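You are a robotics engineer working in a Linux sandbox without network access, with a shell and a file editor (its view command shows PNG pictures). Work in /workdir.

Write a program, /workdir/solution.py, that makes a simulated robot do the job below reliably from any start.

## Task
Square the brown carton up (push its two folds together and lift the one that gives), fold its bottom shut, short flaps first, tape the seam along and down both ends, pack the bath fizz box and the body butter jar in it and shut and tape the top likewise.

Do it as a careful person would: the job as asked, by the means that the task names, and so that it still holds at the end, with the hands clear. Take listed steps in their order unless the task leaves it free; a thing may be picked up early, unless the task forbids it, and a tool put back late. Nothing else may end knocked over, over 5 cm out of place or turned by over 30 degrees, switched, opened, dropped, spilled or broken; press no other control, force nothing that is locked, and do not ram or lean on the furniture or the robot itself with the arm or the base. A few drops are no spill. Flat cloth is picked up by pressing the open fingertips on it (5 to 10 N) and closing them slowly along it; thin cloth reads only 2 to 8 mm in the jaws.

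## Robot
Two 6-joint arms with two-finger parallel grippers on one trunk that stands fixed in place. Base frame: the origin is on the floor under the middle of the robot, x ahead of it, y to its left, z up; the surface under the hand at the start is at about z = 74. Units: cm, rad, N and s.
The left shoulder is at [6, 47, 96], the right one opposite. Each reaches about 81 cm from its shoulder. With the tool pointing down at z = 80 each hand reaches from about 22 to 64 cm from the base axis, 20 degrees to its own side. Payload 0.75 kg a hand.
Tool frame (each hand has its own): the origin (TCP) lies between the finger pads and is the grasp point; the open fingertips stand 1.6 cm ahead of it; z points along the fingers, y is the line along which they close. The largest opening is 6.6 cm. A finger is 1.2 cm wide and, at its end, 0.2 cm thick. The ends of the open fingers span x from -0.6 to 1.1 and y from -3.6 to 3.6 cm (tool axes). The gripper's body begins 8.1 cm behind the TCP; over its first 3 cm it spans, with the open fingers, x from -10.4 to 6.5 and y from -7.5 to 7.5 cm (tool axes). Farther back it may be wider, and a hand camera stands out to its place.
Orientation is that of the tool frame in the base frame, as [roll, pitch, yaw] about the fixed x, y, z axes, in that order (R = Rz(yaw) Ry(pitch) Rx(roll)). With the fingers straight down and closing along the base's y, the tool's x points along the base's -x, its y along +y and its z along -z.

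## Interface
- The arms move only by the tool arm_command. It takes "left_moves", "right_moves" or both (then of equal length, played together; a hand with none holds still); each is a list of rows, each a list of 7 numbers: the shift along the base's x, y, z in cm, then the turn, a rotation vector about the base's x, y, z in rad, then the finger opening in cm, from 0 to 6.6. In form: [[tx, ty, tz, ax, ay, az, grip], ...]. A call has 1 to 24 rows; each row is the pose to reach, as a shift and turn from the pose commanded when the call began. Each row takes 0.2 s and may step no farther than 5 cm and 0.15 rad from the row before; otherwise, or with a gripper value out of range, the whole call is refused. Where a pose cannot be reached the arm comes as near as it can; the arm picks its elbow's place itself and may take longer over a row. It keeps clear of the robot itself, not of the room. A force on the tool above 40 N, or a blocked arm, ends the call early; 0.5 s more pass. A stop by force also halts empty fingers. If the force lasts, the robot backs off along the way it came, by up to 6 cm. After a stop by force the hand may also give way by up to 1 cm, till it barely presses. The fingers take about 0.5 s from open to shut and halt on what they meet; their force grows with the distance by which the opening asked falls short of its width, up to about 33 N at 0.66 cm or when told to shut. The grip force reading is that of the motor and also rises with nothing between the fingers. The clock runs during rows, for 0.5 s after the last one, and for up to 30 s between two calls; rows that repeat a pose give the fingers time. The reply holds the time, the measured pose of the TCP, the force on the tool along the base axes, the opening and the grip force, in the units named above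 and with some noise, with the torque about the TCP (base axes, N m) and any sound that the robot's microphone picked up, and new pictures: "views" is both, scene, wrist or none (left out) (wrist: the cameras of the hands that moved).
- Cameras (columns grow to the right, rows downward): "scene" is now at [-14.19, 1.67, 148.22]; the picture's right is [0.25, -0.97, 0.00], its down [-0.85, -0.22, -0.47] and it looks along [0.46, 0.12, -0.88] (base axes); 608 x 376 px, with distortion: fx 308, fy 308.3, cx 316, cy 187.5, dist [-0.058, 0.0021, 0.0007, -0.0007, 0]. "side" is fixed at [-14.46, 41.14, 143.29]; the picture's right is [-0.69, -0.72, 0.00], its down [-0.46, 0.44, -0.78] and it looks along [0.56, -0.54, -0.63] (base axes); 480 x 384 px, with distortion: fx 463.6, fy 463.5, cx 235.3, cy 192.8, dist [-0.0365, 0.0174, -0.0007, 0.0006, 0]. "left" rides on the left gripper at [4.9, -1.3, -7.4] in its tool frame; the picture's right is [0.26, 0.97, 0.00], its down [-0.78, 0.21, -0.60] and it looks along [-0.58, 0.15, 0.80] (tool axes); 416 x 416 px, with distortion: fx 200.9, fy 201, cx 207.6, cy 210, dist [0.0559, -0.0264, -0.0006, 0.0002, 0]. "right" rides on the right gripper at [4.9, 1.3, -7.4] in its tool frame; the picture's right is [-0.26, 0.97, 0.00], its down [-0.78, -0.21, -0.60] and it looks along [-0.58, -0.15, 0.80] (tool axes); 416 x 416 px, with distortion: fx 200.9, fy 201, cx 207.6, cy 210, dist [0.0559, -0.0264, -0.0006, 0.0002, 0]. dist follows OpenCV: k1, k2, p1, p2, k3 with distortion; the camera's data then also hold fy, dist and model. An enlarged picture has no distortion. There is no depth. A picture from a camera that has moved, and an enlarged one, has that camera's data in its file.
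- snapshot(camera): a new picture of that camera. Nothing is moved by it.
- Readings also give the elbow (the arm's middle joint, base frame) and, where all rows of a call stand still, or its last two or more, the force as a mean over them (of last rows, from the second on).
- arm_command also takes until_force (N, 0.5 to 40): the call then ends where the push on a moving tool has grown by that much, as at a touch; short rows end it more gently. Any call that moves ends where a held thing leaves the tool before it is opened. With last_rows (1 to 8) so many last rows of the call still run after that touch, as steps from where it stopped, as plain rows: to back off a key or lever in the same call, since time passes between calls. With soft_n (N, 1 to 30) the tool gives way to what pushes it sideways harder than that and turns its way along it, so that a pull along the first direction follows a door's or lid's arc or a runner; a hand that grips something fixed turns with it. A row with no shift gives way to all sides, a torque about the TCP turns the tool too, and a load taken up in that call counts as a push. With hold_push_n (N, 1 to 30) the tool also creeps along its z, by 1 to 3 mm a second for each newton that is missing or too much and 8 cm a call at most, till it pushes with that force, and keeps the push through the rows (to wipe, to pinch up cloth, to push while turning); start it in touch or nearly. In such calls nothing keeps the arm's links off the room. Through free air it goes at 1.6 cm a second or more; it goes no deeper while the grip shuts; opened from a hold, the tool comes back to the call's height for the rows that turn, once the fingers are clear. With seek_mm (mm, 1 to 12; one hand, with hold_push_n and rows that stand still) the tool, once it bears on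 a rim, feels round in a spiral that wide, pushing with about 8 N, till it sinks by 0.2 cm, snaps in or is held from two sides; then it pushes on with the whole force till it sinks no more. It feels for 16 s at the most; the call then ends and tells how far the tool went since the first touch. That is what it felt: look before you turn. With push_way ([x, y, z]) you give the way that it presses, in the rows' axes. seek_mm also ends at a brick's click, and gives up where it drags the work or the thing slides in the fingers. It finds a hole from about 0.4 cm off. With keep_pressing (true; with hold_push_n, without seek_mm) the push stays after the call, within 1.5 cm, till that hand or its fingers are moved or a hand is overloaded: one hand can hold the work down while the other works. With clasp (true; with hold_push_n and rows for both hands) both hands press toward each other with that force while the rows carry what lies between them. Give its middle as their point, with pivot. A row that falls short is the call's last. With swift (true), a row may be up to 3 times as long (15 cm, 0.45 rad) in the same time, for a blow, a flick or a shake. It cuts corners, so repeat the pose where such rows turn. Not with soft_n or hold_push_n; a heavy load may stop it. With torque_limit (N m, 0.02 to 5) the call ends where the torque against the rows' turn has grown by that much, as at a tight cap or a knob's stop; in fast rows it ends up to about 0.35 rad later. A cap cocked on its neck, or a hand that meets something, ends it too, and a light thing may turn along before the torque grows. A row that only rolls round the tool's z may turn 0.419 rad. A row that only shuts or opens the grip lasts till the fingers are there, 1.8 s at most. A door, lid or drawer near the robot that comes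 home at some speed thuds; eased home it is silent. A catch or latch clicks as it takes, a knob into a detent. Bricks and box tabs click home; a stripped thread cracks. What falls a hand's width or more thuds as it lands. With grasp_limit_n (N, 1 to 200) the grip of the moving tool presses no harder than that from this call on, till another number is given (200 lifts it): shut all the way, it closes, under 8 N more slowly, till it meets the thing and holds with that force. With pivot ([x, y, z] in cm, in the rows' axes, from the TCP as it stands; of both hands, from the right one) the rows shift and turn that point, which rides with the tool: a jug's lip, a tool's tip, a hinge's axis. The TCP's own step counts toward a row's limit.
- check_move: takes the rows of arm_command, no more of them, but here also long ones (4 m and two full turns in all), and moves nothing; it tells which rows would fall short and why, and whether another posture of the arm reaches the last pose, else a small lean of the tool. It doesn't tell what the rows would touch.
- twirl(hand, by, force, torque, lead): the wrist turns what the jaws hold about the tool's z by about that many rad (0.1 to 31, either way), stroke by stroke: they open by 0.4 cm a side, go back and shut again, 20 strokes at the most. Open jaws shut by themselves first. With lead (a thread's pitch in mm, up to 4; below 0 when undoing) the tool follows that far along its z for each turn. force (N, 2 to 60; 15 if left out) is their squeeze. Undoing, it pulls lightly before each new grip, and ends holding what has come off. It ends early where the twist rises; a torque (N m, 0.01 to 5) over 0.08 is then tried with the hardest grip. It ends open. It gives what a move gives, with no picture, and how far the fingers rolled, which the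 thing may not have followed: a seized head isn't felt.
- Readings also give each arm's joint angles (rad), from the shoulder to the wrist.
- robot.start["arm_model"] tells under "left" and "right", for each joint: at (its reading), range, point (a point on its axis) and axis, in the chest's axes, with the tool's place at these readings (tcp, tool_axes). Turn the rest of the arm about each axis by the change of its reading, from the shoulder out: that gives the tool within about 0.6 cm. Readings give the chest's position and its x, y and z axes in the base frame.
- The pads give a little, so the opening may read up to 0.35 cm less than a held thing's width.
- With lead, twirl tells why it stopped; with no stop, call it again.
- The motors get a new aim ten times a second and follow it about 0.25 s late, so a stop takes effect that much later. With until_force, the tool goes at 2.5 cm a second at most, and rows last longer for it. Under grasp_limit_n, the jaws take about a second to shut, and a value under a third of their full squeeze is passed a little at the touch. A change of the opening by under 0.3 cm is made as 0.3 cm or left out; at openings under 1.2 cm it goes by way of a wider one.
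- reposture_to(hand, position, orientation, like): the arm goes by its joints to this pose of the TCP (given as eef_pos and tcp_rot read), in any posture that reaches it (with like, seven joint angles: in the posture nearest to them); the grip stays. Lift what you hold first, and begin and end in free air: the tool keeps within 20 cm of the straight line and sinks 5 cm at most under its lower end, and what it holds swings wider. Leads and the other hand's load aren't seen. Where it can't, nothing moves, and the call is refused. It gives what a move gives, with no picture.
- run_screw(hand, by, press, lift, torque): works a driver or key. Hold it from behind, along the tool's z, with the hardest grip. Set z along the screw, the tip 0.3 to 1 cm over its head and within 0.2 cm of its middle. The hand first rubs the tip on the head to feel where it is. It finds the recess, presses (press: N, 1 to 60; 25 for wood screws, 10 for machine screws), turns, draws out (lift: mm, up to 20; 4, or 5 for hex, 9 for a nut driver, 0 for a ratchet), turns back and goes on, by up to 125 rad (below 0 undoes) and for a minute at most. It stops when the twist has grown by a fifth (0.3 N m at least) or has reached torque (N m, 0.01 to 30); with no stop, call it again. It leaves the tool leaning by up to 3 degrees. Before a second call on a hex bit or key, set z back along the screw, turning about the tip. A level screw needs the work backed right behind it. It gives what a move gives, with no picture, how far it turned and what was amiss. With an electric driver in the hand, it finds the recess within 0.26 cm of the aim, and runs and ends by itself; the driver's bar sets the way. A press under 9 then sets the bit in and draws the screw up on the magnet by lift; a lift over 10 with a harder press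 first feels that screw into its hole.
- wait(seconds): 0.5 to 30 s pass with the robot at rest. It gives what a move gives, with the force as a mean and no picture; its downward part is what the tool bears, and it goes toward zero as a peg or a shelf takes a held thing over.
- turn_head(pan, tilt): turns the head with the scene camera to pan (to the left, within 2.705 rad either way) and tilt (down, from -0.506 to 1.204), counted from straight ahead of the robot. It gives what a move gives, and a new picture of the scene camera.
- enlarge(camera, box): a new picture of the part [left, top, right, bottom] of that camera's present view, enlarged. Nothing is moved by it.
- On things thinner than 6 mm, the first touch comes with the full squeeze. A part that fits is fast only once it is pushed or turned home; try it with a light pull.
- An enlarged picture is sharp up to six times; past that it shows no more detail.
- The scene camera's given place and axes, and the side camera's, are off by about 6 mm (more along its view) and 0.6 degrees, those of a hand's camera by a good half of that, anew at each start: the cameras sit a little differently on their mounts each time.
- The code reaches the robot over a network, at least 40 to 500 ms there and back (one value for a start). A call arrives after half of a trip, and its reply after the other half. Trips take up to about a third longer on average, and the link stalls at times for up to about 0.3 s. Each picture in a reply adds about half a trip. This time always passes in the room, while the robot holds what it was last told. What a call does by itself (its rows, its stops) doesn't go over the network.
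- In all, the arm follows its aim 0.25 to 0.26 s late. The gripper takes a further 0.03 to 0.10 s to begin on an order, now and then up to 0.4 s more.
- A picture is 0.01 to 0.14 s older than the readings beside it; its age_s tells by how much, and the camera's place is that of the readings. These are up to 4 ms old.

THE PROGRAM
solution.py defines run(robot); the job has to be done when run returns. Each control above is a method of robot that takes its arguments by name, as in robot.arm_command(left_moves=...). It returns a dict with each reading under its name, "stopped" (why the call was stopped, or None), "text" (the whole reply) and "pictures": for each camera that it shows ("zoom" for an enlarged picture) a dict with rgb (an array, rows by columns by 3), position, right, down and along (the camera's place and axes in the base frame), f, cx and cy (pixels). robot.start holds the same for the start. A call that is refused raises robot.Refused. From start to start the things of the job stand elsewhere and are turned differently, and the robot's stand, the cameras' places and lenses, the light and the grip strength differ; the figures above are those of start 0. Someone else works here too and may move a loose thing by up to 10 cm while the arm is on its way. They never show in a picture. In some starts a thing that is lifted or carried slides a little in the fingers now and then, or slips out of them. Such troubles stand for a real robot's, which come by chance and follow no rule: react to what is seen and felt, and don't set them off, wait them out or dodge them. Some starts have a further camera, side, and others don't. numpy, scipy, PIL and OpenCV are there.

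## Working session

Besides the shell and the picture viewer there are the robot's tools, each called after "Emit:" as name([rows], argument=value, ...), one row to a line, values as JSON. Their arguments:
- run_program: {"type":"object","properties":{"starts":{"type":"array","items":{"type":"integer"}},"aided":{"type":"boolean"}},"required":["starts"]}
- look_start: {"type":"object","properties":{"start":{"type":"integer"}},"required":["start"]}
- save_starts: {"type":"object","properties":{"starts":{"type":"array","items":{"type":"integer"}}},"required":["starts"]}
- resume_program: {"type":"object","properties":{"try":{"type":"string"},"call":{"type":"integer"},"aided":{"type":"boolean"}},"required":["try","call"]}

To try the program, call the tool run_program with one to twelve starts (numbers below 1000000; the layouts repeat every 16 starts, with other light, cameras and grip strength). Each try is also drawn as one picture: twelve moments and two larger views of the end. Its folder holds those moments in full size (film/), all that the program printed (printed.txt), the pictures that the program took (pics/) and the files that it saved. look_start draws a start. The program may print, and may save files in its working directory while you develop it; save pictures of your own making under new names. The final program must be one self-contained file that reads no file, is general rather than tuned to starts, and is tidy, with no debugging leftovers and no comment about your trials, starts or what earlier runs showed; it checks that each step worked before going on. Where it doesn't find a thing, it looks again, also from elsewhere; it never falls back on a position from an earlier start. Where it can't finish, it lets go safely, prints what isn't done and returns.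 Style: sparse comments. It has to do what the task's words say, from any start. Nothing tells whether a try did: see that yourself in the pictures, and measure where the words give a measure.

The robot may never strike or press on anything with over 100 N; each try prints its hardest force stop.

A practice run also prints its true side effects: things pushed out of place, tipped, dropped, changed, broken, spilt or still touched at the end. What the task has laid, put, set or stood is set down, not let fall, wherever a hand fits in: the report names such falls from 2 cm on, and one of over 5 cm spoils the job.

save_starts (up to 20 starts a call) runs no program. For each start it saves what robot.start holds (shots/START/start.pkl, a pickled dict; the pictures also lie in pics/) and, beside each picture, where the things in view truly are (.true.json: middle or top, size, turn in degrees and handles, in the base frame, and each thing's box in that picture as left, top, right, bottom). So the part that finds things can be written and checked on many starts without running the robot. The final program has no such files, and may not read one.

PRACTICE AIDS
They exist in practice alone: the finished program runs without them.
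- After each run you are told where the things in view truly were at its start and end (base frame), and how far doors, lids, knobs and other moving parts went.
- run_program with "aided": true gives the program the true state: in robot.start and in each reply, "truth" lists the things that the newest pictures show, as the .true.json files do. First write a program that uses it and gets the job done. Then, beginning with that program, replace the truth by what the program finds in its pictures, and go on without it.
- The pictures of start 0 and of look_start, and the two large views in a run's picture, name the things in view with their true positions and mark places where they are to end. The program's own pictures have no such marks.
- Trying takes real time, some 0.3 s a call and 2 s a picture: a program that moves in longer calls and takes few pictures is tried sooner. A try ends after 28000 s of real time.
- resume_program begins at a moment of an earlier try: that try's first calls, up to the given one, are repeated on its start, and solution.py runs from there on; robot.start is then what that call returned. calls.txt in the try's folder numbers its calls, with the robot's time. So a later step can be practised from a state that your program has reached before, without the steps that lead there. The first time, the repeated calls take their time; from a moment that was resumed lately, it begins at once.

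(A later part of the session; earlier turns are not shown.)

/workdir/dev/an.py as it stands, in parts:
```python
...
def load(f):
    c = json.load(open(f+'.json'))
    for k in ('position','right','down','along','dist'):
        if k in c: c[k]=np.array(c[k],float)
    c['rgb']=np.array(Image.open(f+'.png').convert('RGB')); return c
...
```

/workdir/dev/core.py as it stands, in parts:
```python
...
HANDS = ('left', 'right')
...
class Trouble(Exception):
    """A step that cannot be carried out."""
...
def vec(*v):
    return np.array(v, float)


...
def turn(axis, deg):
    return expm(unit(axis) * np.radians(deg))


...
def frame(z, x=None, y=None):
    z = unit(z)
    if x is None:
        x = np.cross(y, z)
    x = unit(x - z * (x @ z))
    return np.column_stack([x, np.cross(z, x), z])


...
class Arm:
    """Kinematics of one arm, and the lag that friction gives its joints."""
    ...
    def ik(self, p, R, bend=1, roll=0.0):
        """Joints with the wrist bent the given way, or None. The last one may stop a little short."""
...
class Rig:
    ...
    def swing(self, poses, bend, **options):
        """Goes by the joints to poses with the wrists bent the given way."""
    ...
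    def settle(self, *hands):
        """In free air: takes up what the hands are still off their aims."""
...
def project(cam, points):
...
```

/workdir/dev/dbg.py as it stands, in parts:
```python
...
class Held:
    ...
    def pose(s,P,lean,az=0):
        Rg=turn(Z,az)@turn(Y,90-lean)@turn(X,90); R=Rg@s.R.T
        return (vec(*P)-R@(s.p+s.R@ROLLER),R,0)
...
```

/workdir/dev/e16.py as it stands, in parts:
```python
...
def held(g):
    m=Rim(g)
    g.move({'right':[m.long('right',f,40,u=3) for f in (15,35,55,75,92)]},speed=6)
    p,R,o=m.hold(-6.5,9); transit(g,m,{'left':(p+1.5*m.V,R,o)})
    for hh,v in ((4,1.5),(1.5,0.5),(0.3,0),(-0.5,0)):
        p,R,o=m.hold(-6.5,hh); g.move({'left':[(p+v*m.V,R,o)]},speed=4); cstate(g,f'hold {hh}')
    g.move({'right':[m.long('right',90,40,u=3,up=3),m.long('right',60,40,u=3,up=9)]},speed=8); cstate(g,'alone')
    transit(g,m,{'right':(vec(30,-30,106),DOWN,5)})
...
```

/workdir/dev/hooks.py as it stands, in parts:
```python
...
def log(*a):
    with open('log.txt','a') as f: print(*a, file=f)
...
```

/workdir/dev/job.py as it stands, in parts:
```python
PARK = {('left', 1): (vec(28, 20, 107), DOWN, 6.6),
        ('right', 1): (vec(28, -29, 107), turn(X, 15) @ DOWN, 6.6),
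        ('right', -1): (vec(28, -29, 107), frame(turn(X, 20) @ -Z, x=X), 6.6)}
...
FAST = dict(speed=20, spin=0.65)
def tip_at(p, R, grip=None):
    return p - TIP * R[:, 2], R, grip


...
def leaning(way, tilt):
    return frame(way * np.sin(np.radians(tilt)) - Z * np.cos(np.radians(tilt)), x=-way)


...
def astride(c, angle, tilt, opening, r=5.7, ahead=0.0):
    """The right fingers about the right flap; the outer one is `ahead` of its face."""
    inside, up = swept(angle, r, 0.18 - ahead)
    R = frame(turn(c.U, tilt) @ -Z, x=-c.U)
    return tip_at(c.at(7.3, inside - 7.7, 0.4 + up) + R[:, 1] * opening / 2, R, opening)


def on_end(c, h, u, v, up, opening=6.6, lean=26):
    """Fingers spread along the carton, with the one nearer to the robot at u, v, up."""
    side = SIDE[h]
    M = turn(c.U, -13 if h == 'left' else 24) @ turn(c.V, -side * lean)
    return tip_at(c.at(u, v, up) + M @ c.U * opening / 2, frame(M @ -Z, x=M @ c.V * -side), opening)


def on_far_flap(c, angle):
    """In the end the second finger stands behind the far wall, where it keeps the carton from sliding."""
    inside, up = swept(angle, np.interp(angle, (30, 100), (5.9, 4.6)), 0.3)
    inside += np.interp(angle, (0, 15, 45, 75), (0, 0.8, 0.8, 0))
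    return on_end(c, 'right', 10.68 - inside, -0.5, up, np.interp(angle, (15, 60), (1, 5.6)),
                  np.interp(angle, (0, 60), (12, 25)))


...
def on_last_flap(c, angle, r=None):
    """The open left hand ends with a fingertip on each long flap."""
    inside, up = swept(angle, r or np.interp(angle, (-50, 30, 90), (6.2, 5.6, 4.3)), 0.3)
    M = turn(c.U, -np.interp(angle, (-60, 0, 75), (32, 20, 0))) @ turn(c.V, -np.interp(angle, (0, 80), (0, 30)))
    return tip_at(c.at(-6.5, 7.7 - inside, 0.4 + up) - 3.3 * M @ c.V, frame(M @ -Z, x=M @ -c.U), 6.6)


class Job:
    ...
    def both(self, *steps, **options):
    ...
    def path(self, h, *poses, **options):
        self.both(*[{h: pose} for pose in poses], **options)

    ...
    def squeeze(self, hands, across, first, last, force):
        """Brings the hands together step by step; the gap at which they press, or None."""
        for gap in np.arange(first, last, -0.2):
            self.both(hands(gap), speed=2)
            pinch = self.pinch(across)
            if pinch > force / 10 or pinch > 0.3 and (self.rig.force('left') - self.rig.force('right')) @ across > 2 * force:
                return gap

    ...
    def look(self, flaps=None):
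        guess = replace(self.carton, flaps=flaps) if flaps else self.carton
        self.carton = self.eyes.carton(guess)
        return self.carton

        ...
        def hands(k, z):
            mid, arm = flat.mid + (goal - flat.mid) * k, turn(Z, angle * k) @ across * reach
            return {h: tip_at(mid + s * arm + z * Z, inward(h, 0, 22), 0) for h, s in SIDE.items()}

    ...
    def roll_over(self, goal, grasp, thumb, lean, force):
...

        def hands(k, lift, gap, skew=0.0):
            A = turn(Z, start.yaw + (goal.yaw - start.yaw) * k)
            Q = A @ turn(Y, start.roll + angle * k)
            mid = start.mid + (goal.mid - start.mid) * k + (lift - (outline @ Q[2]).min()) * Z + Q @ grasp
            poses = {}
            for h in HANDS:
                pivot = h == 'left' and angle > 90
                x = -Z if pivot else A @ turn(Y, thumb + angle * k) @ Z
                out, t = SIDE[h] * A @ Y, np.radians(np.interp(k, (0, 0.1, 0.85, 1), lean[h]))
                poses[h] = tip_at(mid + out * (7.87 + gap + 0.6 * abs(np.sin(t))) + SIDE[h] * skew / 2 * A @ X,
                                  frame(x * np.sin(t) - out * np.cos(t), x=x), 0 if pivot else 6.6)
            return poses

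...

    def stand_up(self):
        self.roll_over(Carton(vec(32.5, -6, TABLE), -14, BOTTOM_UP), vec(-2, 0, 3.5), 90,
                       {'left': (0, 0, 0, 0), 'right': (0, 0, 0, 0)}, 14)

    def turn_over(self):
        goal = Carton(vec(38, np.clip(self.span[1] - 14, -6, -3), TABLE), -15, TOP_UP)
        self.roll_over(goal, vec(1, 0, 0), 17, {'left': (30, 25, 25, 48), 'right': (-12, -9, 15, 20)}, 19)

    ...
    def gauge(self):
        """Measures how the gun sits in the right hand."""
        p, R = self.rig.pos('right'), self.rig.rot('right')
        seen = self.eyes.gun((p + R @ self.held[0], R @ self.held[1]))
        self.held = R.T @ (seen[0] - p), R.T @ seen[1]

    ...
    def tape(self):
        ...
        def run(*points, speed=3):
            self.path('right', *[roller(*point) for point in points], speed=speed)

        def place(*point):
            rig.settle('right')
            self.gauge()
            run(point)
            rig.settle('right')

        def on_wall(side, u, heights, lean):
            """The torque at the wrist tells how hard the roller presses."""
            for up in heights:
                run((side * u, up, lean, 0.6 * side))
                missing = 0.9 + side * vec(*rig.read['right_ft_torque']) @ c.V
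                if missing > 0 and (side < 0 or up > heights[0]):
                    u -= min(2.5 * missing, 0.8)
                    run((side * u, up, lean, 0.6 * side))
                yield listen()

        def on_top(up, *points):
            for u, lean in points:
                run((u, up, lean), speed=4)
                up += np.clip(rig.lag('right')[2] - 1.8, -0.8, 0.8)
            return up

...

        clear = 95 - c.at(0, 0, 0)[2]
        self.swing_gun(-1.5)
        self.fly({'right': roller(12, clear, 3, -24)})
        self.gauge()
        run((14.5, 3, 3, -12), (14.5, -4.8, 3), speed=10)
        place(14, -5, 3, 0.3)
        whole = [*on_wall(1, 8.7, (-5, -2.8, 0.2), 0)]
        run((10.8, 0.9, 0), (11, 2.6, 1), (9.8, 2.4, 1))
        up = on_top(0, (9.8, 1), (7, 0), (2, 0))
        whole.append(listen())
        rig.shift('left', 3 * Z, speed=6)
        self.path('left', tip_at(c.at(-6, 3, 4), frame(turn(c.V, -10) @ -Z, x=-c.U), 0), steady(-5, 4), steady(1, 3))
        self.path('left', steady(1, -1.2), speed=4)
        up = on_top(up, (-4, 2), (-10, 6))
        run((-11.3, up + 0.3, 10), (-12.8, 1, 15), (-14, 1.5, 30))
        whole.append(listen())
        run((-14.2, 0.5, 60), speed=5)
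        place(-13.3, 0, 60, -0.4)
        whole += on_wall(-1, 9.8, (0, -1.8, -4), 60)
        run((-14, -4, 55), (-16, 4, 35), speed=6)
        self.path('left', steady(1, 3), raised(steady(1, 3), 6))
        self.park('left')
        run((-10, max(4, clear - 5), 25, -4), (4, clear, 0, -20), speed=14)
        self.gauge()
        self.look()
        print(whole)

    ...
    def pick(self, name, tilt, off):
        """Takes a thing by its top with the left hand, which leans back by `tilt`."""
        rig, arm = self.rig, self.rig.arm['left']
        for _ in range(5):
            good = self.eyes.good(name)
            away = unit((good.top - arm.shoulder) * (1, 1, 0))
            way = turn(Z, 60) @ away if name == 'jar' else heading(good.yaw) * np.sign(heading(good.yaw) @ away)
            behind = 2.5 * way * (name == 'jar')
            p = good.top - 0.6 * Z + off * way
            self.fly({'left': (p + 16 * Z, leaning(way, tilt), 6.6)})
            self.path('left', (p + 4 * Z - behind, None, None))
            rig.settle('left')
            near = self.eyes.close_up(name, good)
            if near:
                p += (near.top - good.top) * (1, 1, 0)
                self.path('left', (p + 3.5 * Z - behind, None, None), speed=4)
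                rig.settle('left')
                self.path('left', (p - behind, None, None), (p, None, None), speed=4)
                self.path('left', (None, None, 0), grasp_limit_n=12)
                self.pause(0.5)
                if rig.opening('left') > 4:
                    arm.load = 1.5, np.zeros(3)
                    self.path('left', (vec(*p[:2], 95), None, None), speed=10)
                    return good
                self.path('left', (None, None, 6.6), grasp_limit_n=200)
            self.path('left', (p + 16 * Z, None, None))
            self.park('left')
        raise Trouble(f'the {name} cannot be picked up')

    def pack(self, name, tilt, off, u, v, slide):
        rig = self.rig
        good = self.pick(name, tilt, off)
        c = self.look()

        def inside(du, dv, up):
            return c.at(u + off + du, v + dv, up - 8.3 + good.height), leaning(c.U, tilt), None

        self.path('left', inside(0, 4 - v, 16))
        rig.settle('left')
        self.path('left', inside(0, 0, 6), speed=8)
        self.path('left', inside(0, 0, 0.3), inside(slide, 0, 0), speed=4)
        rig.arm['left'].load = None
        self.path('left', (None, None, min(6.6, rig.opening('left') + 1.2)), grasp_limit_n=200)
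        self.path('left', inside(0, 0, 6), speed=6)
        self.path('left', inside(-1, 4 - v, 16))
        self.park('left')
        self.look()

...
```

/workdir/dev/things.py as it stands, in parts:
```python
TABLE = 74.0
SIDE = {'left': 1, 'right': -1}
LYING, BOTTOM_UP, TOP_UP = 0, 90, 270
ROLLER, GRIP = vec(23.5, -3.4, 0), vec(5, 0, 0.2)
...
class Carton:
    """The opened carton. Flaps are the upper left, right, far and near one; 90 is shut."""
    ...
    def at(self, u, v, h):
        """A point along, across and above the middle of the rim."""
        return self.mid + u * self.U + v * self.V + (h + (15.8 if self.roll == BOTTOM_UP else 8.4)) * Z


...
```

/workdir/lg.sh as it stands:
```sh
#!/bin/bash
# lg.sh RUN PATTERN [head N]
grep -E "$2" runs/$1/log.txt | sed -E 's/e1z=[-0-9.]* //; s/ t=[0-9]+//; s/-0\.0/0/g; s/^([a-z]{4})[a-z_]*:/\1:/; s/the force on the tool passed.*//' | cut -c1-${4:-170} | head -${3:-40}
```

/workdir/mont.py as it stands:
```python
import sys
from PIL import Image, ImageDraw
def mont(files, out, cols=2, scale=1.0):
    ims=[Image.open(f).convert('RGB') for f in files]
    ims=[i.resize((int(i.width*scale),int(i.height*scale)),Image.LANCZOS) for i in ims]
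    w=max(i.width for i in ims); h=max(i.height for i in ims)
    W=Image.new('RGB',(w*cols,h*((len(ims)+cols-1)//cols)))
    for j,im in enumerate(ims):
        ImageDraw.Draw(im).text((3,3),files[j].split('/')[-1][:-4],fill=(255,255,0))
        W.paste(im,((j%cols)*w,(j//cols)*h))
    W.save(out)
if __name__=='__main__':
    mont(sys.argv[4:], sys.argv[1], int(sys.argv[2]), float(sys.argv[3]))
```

```bash
cd /workdir && ./lg.sh 066_start17 "^roll_over" 100 190 | tail -11 | head -6;  ./lg.sh 066_start16 "^roll_over:(29|30|37)" 100 190 | tail -8; for r in 16 25 26; do grep -E "^pack:(8|11|13)" runs/066_start$r/log.txt | grep -oE "^pack:[0-9]+|\| (box|jar) [^|]*|o=[^ ]*" | tr '\n' ' '; echo; done
cat > dev/poses.py <<'E'
import sys,pickle,numpy as np
sys.path.insert(0,'/workdir/dev')
src=''.join(open(f'/workdir/dev/{n}.py').read() for n in('core','things','job')); exec(src)
st=pickle.load(open('/workdir/shots/0/start.pkl','rb')); A={h:Arm(st,h) for h in HANDS}
def box(x,y,z): return [(a,b,c) for a in np.linspace(*x,3) for b in np.linspace(*y,5) for c in np.linspace(*z,3)]
HANDPTS=np.array(box((-2.8,2.8),(-7.5,7.5),(-11,-7.6))+box((-10.4,-6),(-2.2,2.2),(-13,-8))+box((4,6.5),(-2.3,2.3),(-9,-7))+box((-3,3),(-3,3),(-20,-11)))
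GUNPTS=np.array(box((-6,6),(-1.3,1.3),(-1.8,1.8))+[(12.9+5.4*np.cos(a),2.6+5.4*np.sin(a),z) for a in np.linspace(0,6.28,16) for z in(-2.9,2.4)]+box((6,24.7),(-4.6,-2.2),(-2.9,-2.6)))
def plate(P): d=np.maximum(np.c_[P[:,0]-17,P[:,2]-83.3],0); return np.hypot(*d.T).min()
def q3(h,pose):
    q=[A[h].ik(pose[0],pose[1],b) for b in(1,-1)]; q=[k for k in q if k is not None]; return q[0][2] if q else 0
tipped=turn(X,180)@turn(Y,50); held=-tipped@(GRIP-(0.6,0,0.6)),tipped
def roller(c,u,up,lean,v=0):
    R=turn(Z,c.yaw)@turn(Y,90-lean)@turn(X,90)@held[1].T
    return c.at(u,v,up)-R@(held[0]+held[1]@ROLLER),R,0
def clr(pose,gun=False):
    P=HANDPTS if not gun else np.r_[HANDPTS,held[0]+GUNPTS@held[1].T]
    return plate(pose[0]+P@pose[1].T)
if __name__=='__main__':
  for roll,x,y,yaw in [(270,38,-3,-15),(270,39,-1.8,-10),(270,38,-6,-15),(270,36,-4,-15),(270,35,-4,-15),(270,35,-6,-15),(270,35,-4,-22),(270,34,-5,-15),(90,32.5,-6,-14),(90,34.3,-3,-15)]:
    c=Carton(vec(x,y,TABLE),yaw,roll)
    L={'jar':(c.at(6.6,2,-2.9),leaning(c.U,30)),'jarup':(c.at(6.3,4,13),leaning(c.U,30)),'box':(c.at(-0.6,-2.3,-3.3),leaning(c.U,18)),'push':on_end(c,'left',-1.3,2.3,-3.1),'near':on_end(c,'left',-13,-0.5,0.3),'last':on_last_flap(c,90),'steady':tip_at(c.at(1,5.3,-1),turn(c.U,-40)@frame(turn(c.V,5)@-Z,x=-c.U)),'over':tip_at(c.at(-6,3,4),frame(turn(c.V,-10)@-Z,x=-c.U))}
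    Rr={'far':roller(c,14,-5,3),'far0':roller(c,12,-5,1),'farup':roller(c,11,3.6,1),'flap':on_far_flap(c,0),'astr':astride(c,90,35,3.5,5)}
    print((roll,x,y,yaw),' '.join(f'{k}:{q3("left",p):.2f}' for k,p in L.items() if roll==270 or k[:3] not in('jar','box')),'|',' '.join(f'{k}:{q3("right",p):.2f}' for k,p in Rr.items()))
    print('      plate: left',' '.join(f'{k}:{clr(p):.1f}' for k,p in L.items() if k in('near','push','box','last')),'gun',[(l,round(float(clr(roller(c,-13.5,-5.5,l),True)),1)) for l in(30,40,50,60)])
E
python3 dev/poses.py
```

```text
roll:22 c=33.1,-5.8,85.9 y-12 th=92 F[90 90 90 90] | l -0.1,11.7,-5.1 e=-0.1,0.1,-0.2 F=5,-5,-1 | r 0.1,-11.4,-4.9 e=0.1,0.1,0 F=5,1,-6 
roll:23 c=33.1,-5.8,85.9 y-12 th=92 F[90 90 90 90] | l -0.1,9.5,-5.0 e=-0.1,0.1,-0.1 F=-8,7,4 | r 0.1,-9.1,-5.0 e=0.1,0.1,0 F=-6,-4,5 
roll:27 c=32.4,-5.3,87.3 y-8 th=92 F[90 90 90 90] pitch=-81 | l 1.8,8.2,-2.8 e=0.6,0.8,-0.9 F=0,11,-9 | r 0.2,-8.1,-2.3 e=0,-0.2,-0.3 F=6,-5,-10 
roll:29 c=33.6,-4.9,91.3 y-10 th=92 F[90 90 90 90] pitch=-60 | l 0.7,8.3,1.3 e=0.6,0.8,-0.7 F=-0,10,-10 | r 0.1,-8.1,1.9 e=0.6,-0.3,-0.1 F=-4,-13,-4 
roll:29 c=34.5,-4.4,90.9 y170 th=92 pitch=-30 | l 36.4,3.7,91.3 e=0.8,0.9,-0.5 F=-9,19,3 | r 32.6,-12.3,91.5 e=0.5,-0.3,-0.3 F=2,-11,4 
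roll:29 c=35.0,-4.0,86.2 y165 th=92 | l 37.4,4.3,87.5 e=0.9,0.9,-0.4 F=-8,15,4 | r 32.9,-11.7,87.5 e=0.1,-0.2,-0.3 F=-7,-15,8 
roll:29 c=34.5,-4.4,91.9 y-7 th=89 F[90 90 90 90] pitch=-60 | l 0.2,8.0,1.5 e=0.9,0.9,-0.5 F=-1,12,-8 | r -0.1,-8.0,1.7 e=0.6,-0.6,-0.3 F=6,-9,-8 
roll:29 c=35.2,-4.1,91.4 y168 th=89 pitch=-30 | l 36.4,3.8,91.2 e=1.0,0.9,-0.6 F=-8,16,2 | r 33.3,-11.7,91.3 e=0.3,-0.5,-0.5 F=1,-10,5 
roll:29 c=35.7,-3.8,86.7 y165 th=89 | l 37.1,4.2,87.4 e=0.9,0.8,-0.4 F=-7,15,4 | r 33.7,-11.2,87.5 e=0.2,-0.4,-0.3 F=-6,-12,6 
roll:29 c=36.2,-3.5,86.9 y159 th=89 pitch=29 | l 38.1,4.5,88.4 e=0.8,0.9,-0.7 F=-7,14,2 | r 34.4,-10.9,88.7 e=0.3,-0.4,-0.5 F=2,-6,-11 
roll:29 c=36.1,-3.0,84.6 y-10 th=89 F[0 -0 0 -0] pitch=59 | l 1.8,8.1,4.1 e=0.8,0.8,-0.6 F=-8,14,3 | r 0.6,-7.7,4.2 e=0.2,-0.4,-0.5 F=-9,-12,5 
roll:29 c=36.4,-2.4,78.5 y-13 th=89 F[2 2 0 0] | l 2.8,8.0,0.4 e=1.0,0.6,0.3 F=-6,14,8 | r 1.6,-7.9,-0.4 e=0.0,-0.4,-0.5 F=-9,-10,7 
roll:30 c=36.5,-2.5,78.5 y-14 th=89 F[2 1 0 0] | l 3.1,8.0,0.4 e=1.5,0.2,3.0 F=-1,17,30 | r 1.8,-7.9,-3.2 e=0.1,-0.6,-0.6 F=-9,-13,8 
roll:37 c=36.5,-2.6,78.5 y-15 th=89 F[2 1 0 0] | l 1.8,11.2,-2.2 e=0.1,-0.1,0.8 F=6,-5,-3 | r 1.5,-11.1,-3.0 e=0.0,-0.1,0 F=5,4,-9 
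pack:8 o=4.7/10 | box -2.4,4.1,10.7 t4  | jar -5.2,24.2,-4.8 t0  pack:11 o=4.7/10 | box -3.1,-2.1,-5.0 t2  | jar -5.2,24.2,-4.8 t0  pack:13 | box -3.1,-2.0,-5.2 t0  | jar -4.8,24.5,-4.8 t0  pack:8 o=5.6/10 | box -3.1,-2.0,-5.2 t0  | jar 5.8,4.1,10.5 t2  pack:11 o=5.6/10 | box -3.1,-2.0,-5.2 t0  | jar 6.5,1.7,-5.0 t0  pack:13 | box -3.1,-2.0,-5.2 t0  | jar 6.6,1.7,-5.0 t0  
pack:8 o=4.7/10 | box -2.6,3.9,11.0 t2  | jar -8.5,20.7,-4.8 t0  pack:11 o=4.7/9 | box -3.1,-2.2,-5.1 t1  | jar -8.5,20.7,-4.8 t0  pack:13 | box -3.1,-2.2,-5.2 t0  | jar -8.2,20.9,-4.8 t0  pack:8 o=5.6/10 | box -3.1,-2.2,-5.2 t0  | jar 4.7,5.2,10.0 t0  pack:11 o=5.6/10 | box -3.2,-2.4,-5.2 t0  | jar 5.1,1.8,-5.0 t1  pack:13 | box -3.2,-2.7,-5.2 t0  | jar 5.0,1.6,-5.0 t0  
pack:8 o=4.8/10 | box -2.8,4.6,10.7 t3  | jar 5.5,34.7,-4.8 t0  pack:11 o=4.7/10 | box -3.3,-1.6,-5.1 t1  | jar 5.5,34.7,-4.8 t0  pack:13 | box -3.3,-1.6,-5.2 t0  | jar 5.5,34.7,-4.8 t0  pack:8 o=5.6/10 | box -3.3,-1.6,-5.2 t0  | jar 5.7,4.6,10.8 t2  pack:11 o=5.6/10 | box -3.3,-1.6,-5.2 t0  | jar 6.3,2.1,-5.0 t0  pack:13 | box -3.3,-1.8,-5.2 t0  | jar 6.3,1.8,-5.0 t0  
(270, 38, -3, -15) jar:1.02 jarup:0.94 box:0.95 push:1.45 near:1.72 last:1.49 steady:1.32 over:1.29 | far:1.11 far0:1.15 farup:0.95 flap:0.98 astr:1.61
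      plate: left box:10.8 push:12.6 near:5.4 last:6.1 gun [(30, 3.7), (40, 2.6), (50, 1.3), (60, 0.0)]
(270, 39, -1.8, -10) jar:1.05 jarup:0.98 box:0.95 push:1.47 near:1.70 last:1.47 steady:1.42 over:1.30 | far:0.84 far0:0.90 farup:0.62 flap:0.66 astr:1.46
      plate: left box:12.0 push:13.2 near:5.5 last:6.7 gun [(30, 4.1), (40, 3.1), (50, 1.3), (60, 0.0)]
(270, 38, -6, -15) jar:0.77 jarup:0.67 box:0.65 push:1.30 near:1.58 last:1.33 steady:1.20 over:1.12 | far:1.21 far0:1.25 farup:1.07 flap:1.11 astr:1.70
      plate: left box:10.8 push:12.6 near:5.4 last:6.1 gun [(30, 3.7), (40, 2.6), (50, 1.3), (60, 0.0)]
(270, 36, -4, -15) jar:1.03 jarup:0.95 box:0.95 push:1.46 near:1.70 last:1.47 steady:1.38 over:1.29 | far:1.26 far0:1.29 farup:1.11 flap:1.15 astr:1.71
      plate: left box:8.9 push:10.8 near:5.0 last:4.7 gun [(30, 1.7), (40, 0.7), (50, 0.0), (60, 0.0)]
(270, 35, -4, -15) jar:1.07 jarup:1.00 box:0.98 push:1.49 near:1.71 last:1.49 steady:1.42 over:1.32 | far:1.31 far0:1.34 farup:1.16 flap:1.21 astr:1.75
      plate: left box:7.9 push:9.9 near:5.0 last:4.3 gun [(30, 0.7), (40, 0.0), (50, 0.0), (60, 0.0)]
(270, 35, -6, -15) jar:0.92 jarup:0.84 box:0.80 push:1.39 near:1.62 last:1.38 steady:1.34 over:1.20 | far:1.37 far0:1.40 farup:1.23 flap:1.28 astr:1.81
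      plate: left box:7.9 push:9.9 near:5.0 last:4.3 gun [(30, 0.7), (40, 0.0), (50, 0.0), (60, 0.0)]
(270, 35, -4, -22) jar:1.08 jarup:0.99 box:1.05 push:1.49 near:1.79 last:1.58 steady:1.28 over:1.36 | far:1.45 far0:1.47 farup:1.30 flap:1.35 astr:1.82
      plate: left box:7.8 push:10.3 near:5.0 last:4.4 gun [(30, 1.7), (40, 0.7), (50, 0.0), (60, 0.0)]
(270, 34, -5, -15) jar:1.04 jarup:0.96 box:0.93 push:1.47 near:1.68 last:1.45 steady:1.42 over:1.29 | far:1.39 far0:1.42 farup:1.25 flap:1.30 astr:1.81
      plate: left box:7.0 push:8.9 near:5.0 last:4.0 gun [(30, 0.1), (40, 0.0), (50, 0.0), (60, 0.0)]
(90, 32.5, -6, -14) push:1.39 near:1.55 last:1.31 steady:1.41 over:1.11 | far:1.30 far0:1.33 farup:1.06 flap:1.25 astr:1.81
      plate: left box:9.7 push:12.2 near:12.4 last:11.4 gun [(30, 2.6), (40, 2.9), (50, 3.2), (60, 3.5)]
(90, 34.3, -3, -15) push:1.49 near:1.68 last:1.47 steady:1.44 over:1.25 | far:1.12 far0:1.16 farup:0.85 flap:1.05 astr:1.67
      plate: left box:10.8 push:13.5 near:12.4 last:11.4 gun [(30, 4.5), (40, 4.8), (50, 5.1), (60, 4.0)]
```

```bash
cd /workdir && python3 - <<'E'
s=open('dev/job.py').read()
old=s[s.index("        def hands(k, lift, gap, skew=0.0):"):s.index("    def stand_up(self):")]
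new='''        def hands(k, lift, gap, end=goal):
            A = turn(Z, start.yaw + (end.yaw - start.yaw) * k)
            Q = A @ turn(Y, start.roll + angle * k)
            mid = start.mid + (end.mid - start.mid) * k + (lift - (outline @ Q[2]).min()) * Z + Q @ grasp
            poses = {}
            for h in HANDS:
                pivot = h == 'left' and angle > 90
                x = -Z if pivot else A @ turn(Y, thumb + angle * k) @ Z
                out, t = SIDE[h] * A @ Y, np.radians(np.interp(k, (0, 0.1, 0.85, 1), lean[h]))
                wall = out * (7.87 + gap + 0.6 * abs(np.sin(t))) - SIDE[h] * np.radians(end.skew) * 7.5 * A @ X
                poses[h] = tip_at(mid + wall, frame(x * np.sin(t) - out * np.cos(t), x=x), 0 if pivot else 6.6)
            return poses

        rig.swing(hands(0, 14, 7), -1, **FAST)
        self.both(hands(0, 0, 3.5))
        rig.settle(*HANDS)
        self.both(hands(0, 0, 1.2), speed=4)
        gap = self.squeeze(lambda gap: hands(0, 0, gap), start.V, 0.4, -3, force)
        if gap is None:
            raise Trouble('the carton is not between the hands')
        self.both(hands(0, 3, gap), speed=4)
        for ks in np.linspace(0, 1, angle // 10 + 1)[1:].reshape(-1, 3):
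            self.both(*[hands(k, np.interp(k, (0.8, 1), (3, 1.3)), gap) for k in ks], speed=8)
        self.both(hands(1, 0.5, gap), speed=3)
        self.carton = end = goal
        for _ in range(4):
            c = self.look()
            skew = c.skew * (start.roll == LYING)
            if abs(skew) < 1.2 and np.linalg.norm(c.mid - goal.mid) < 0.8 and abs(c.yaw - goal.yaw) < 3:
                break
            end = Carton(end.mid + np.clip(goal.mid - c.mid, -3, 3), end.yaw + np.clip(goal.yaw - c.yaw, -6, 6),
                         goal.roll, end.skew - skew)
            self.both(hands(1, 0.5, gap, end), speed=2.5)
        self.both(hands(1, 0.1, gap, end), hands(1, 0.1, 3, end), speed=3)
        self.both(hands(1, 16, 7, end), speed=20)
        rig.swing({h: PARK[h, 1] for h in HANDS}, 1, **FAST)
        self.look()

'''
s=s.replace(old,new)
s=s.replace("goal = Carton(vec(38, np.clip(self.span[1] - 14, -6, -3), TABLE), -15, TOP_UP)","goal = Carton(vec(37, np.clip(self.span[1] - 14, -6, -4), TABLE), -18, TOP_UP)")
s=s.replace('''        run((10.8, 0.9, 0), (11, 2.6, 1), (9.8, 2.4, 1))
        up = on_top(0, (9.8, 1), (7, 0), (2, 0))
''','''        run((11, 0.9, 2), (11.5, 3.8, 6))
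        self.gauge()
        run((9.9, 3.4, 3))
        up = on_top(0, (9.9, 2), (7, 1), (2, 0))
''')
s=s.replace('''        run((-14.2, 0.5, 60), speed=5)
        place(-13.3, 0, 60, -0.4)
        whole += on_wall(-1, 9.8, (0, -1.8, -4), 60)
        run((-14, -4, 55), (-16, 4, 35), speed=6)
''','''        run((-14, 0.5, 42), speed=5)
        place(-13.3, -0.2, 42, -0.4)
        whole += on_wall(-1, 9.3, (-0.2, -2, -4.4), 42)
        run((-13.5, -4, 40), (-15, 4, 35), speed=6)
''')
s=s.replace("missing = 0.9 + side * vec","missing = 0.95 + side * vec")
s=s.replace("self.path('left', (vec(*p[:2], 95), None, None), speed=10)","self.path('left', (vec(*p[:2], 97), None, None), speed=10)")
s=s.replace("self.path('left', inside(0, 4 - v, 16))\n        rig.settle('left')","self.path('left', inside(0, 4 - v, 18))\n        rig.settle('left')\n        c = self.look()")
open('dev/job.py','w').write(s)
E
ls runs/066_start16/img_* | wc -l; python3 mont.py /tmp/m.png 2 0.9 runs/066_start16/img_00[0-3].png
```

```text
65
```

View /tmp/m.png

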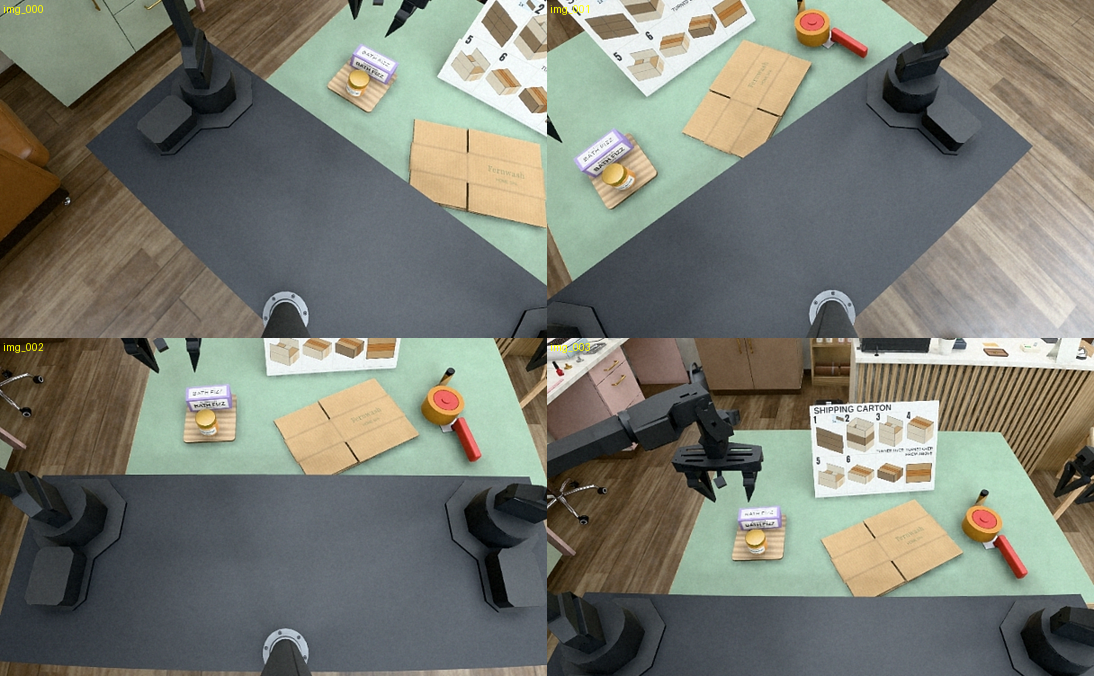

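```bash
cd /workdir && python3 - <<'E'
import pickle,glob
from mont import mont
F=[];out=''
for f in sorted(glob.glob('runs/066_start25/look_*.pkl')):
    d=pickle.load(open(f,'rb')); out+=f"{f[-7:-4]} {d['kind']} {d['tag']}; "
    if d['kind']=='carton': F.append(f.replace('look_','img_').replace('.pkl','.png'))
print(out); print(len(F))
mont(F[:24],'/tmp/m.png',5,0.47)
E
```

```text
000 scene survey:5; 001 scene survey:5; 002 scene survey:5; 003 scene survey:5; 004 box survey:6; 005 jar survey:6; 006 scene survey:7; 007 gun survey:7; 008 scene arrange:7; 009 flat arrange:7; 010 scene arrange:7; 011 flat arrange:7; 012 scene arrange:7; 013 flat arrange:7; 014 carton square_up:4; 015 carton roll_over:3; 016 carton roll_over:33; 017 carton roll_over:33; 018 carton roll_over:33; 019 carton roll_over:40; 020 carton splay:2; 021 carton splay:13; 022 carton fold:2; 023 carton fold:13; 024 carton fold:28; 025 carton fold:35; 026 scene take_gun:4; 027 gun take_gun:4; 028 gun take_gun:24; 029 carton tape:2; 030 gun tape:43; 031 gun tape:45; 032 gun tape:57; 033 gun tape:63; 034 carton tape:64; 035 gun return_gun:4; 036 carton roll_over:3; 037 carton roll_over:40; 038 carton splay:2; 039 carton splay:13; 040 box pick:4; 041 wrist_box pick:12; 042 box pick:12; 043 carton pack:3; 044 carton pack:17; 045 jar pick:4; 046 wrist_jar pick:12; 047 jar pick:12; 048 carton pack:3; 049 carton pack:17; 050 carton fold:2; 051 carton fold:13; 052 carton fold:28; 053 carton fold:35; 054 scene take_gun:4; 055 gun take_gun:4; 056 gun take_gun:24; 057 carton tape:2; 058 gun tape:43; 059 gun tape:45; 060 gun tape:57; 061 gun tape:63; 062 carton tape:64; 063 gun return_gun:4; 
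28
```

View /tmp/m.png

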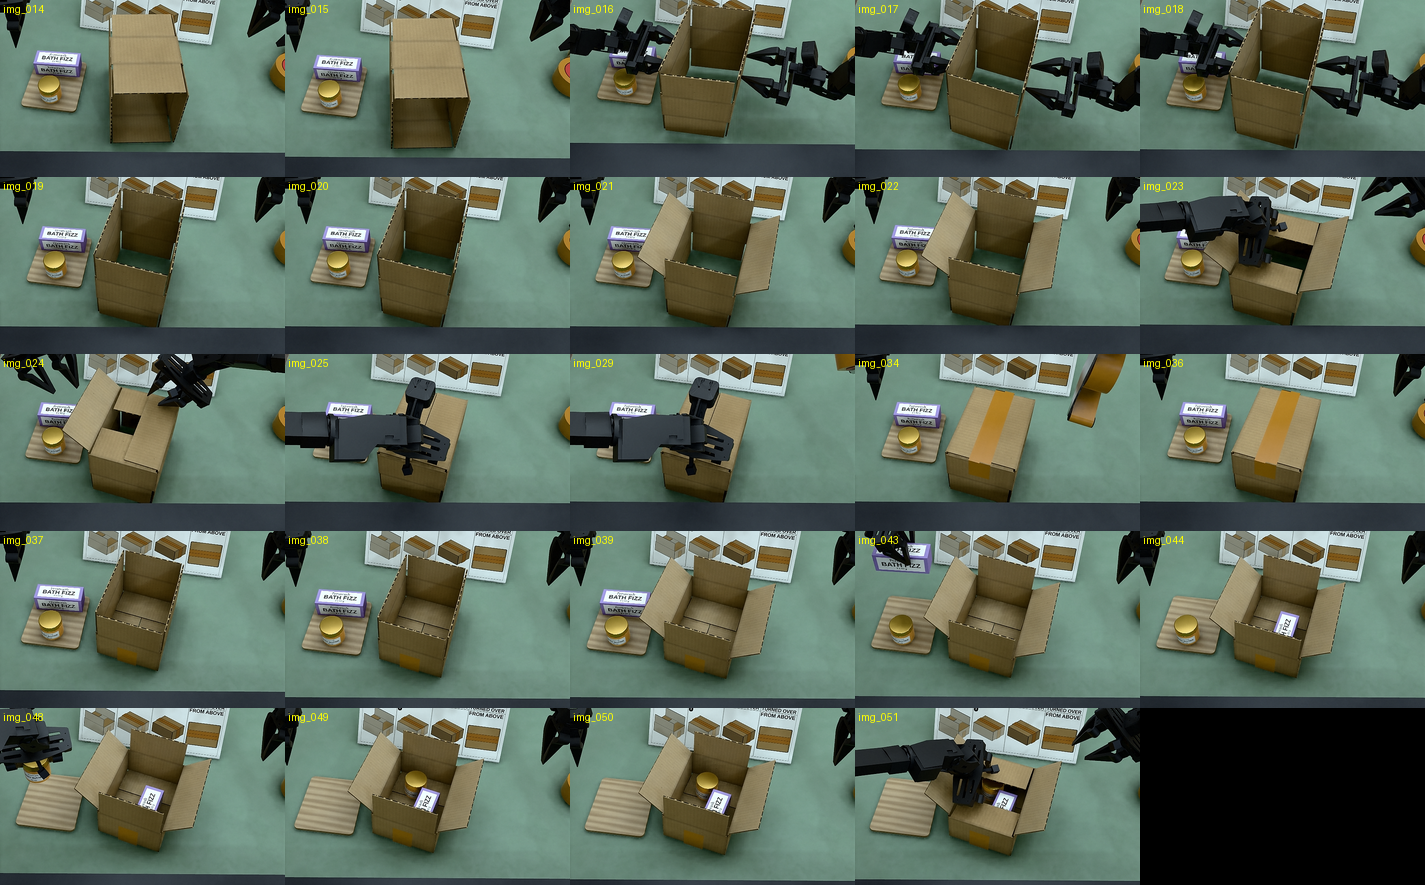

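```bash
cd /workdir && cat > dev/col.py <<'E'
import sys,pickle,glob,numpy as np
sys.path.insert(0,'/workdir/dev')
src=''.join(open(f'/workdir/dev/{n}.py').read() for n in('core','things','job')); exec(src)
np.set_printoptions(precision=2,suppress=True,linewidth=200)
def at(cam,P,r=2):
    u,v=project(cam,P); H,W=cam['rgb'].shape[:2]
    if not(r<u<W-r-1 and r<v<H-r-1): return np.full(3,np.nan)
    return np.median(cam['rgb'][int(v)-r:int(v)+r+1,int(u)-r:int(u)+r+1].reshape(-1,3),0)
import json
for n in range(16):
    st=pickle.load(open(f'shots/{n}/start.pkl','rb')); cam=st['pictures']['scene']; T={t['name']:t for t in json.load(open(f'shots/{n}/pics/000_scene.true.json'))['things']}
    P=np.array([(x,y,74) for x in range(23,56,2) for y in range(-45,40,2)]); uv=project(cam,P).astype(int); ok=(uv[:,0]>=0)&(uv[:,0]<608)&(uv[:,1]>=0)&(uv[:,1]<376)
    C=cam['rgb'][uv[ok,1],uv[ok,0]].astype(float); g=np.log((C[:,1]+5)**2/(C[:,0]+5)/(C[:,2]+5)); tab=np.median(C[(g>np.percentile(g,60))],0)
    def f(c): l=np.log((c+4)/(tab+4)); return f'{l[0]-l[1]:5.2f},{l[1]-l[2]:5.2f},{np.exp(l[1]):4.2f}'
    o=f'{n:2d} tab {tab.astype(int)} plate {f(at(cam,vec(5,0,83.3)))}'
    for k,name,d in(('cart','brown carton back wall',(0,0,0)),('jar','body butter jar',(0,0,2.7)),('box','bath fizz box',(0,0,2.5))):
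        if name in T: o+=f' {k} {f(at(cam,vec(*T[name]["centre"])+d,1))}'
    if 'red tape gun' in T: o+=f' red {f(at(cam,vec(*T["red tape gun"]["handles"][0])+(0,0,1),1))}'
    print(o)
E
python3 dev/col.py; python3 mont.py /tmp/m.png 4 0.55 runs/066_start{16,25,26}/img_041.png runs/066_start28/img_0{39,41}.png  runs/066_start{16,25,26}/img_046.png 2>&1 | tail -1; python3 - <<'E'
import pickle,glob,sys
sys.path.insert(0,'/workdir')
from mont import mont
F=[f.replace('look_','img_').replace('.pkl','.png') for f in sorted(glob.glob('/workdir/runs/066_*/look_*.pkl')) if pickle.load(open(f,'rb'))['kind'].startswith('wrist')]
mont(F,'/tmp/m.png',4,0.75)
E
```

```text
 0 tab [158 177 139] plate  0.12,-0.15,0.57 cart  0.33, 0.19,0.94 jar  0.33, 0.43,1.08 box  0.14,-0.16,1.38 red  0.99,-0.01,0.50
 1 tab [145 187 174] plate  0.08,-0.19,0.54 cart  0.32, 0.16,0.98 jar  0.31, 0.35,1.07 box  0.17,-0.11,1.19
 2 tab [142 166 148] plate  0.11,-0.20,0.54 cart  0.32, 0.17,0.95 jar  0.29, 0.21,1.25 box  0.14,-0.12,1.45 red  0.25,-0.03,0.96
 3 tab [136 157 131] plate  0.12,-0.19,0.52 cart  0.30, 0.18,0.95 jar  0.30, 0.20,1.20 box  0.16,-0.15,1.22 red  0.96,-0.05,0.54
 4 tab [204 227 185] plate  0.11,-0.15,0.54 cart  0.31, 0.15,0.90 jar  0.20,-0.01,1.02 box  0.12,-0.14,1.11
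 5 tab [181 210 177] plate  0.11,-0.18,0.52 cart  0.32, 0.16,0.97 jar  0.28, 0.30,1.06 box  0.15,-0.14,1.09
 6 tab [165 191 166] plate  0.10,-0.17,0.53 cart  0.33, 0.16,0.95 jar  0.27, 0.17,1.12 box  0.14,-0.13,1.11
 7 tab [138 159 136] plate  0.10,-0.20,0.51 cart  0.32, 0.17,0.93 jar  0.32, 0.40,1.20 box  0.14,-0.13,1.44 red  0.94,-0.11,0.60
 8 tab [133 152 126] plate  0.12,-0.19,0.54 cart  0.33, 0.19,1.02 jar  0.34, 0.36,1.32 box  0.16,-0.15,1.59 red  0.17,-0.04,1.04
 9 tab [181 204 175] plate  0.12,-0.19,0.59 cart  0.31, 0.15,1.03 jar  0.35, 0.47,0.61 box  0.10,-0.17,1.07
10 tab [151 189 175] plate  0.10,-0.19,0.56 cart  0.30, 0.17,0.89 jar  0.32, 0.27,1.11 box  0.20,-0.14,1.20
11 tab [125 145 121] plate  0.11,-0.22,0.51 cart  0.31, 0.19,1.00 jar  0.36, 0.48,1.16 box  0.18,-0.18,1.46
12 tab [167 207 195] plate  0.10,-0.20,0.54 cart  0.32, 0.15,0.92 jar  0.41, 0.83,0.56 box  0.16,-0.10,1.10
13 tab [147 168 139] plate  0.12,-0.17,0.52 cart  0.28, 0.20,0.92 jar  0.32, 0.39,1.18 box  0.15,-0.15,1.22 red  0.89,-0.06,0.60
14 tab [165 195 177] plate  0.11,-0.19,0.52 cart  0.31, 0.15,0.96 jar  0.34, 0.57,0.84 box  0.14,-0.11,1.25
15 tab [151 186 164] plate   nan,  nan, nan cart  0.27, 0.18,0.97 jar  0.34, 0.47,1.02 box  0.15,-0.14,1.15
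```

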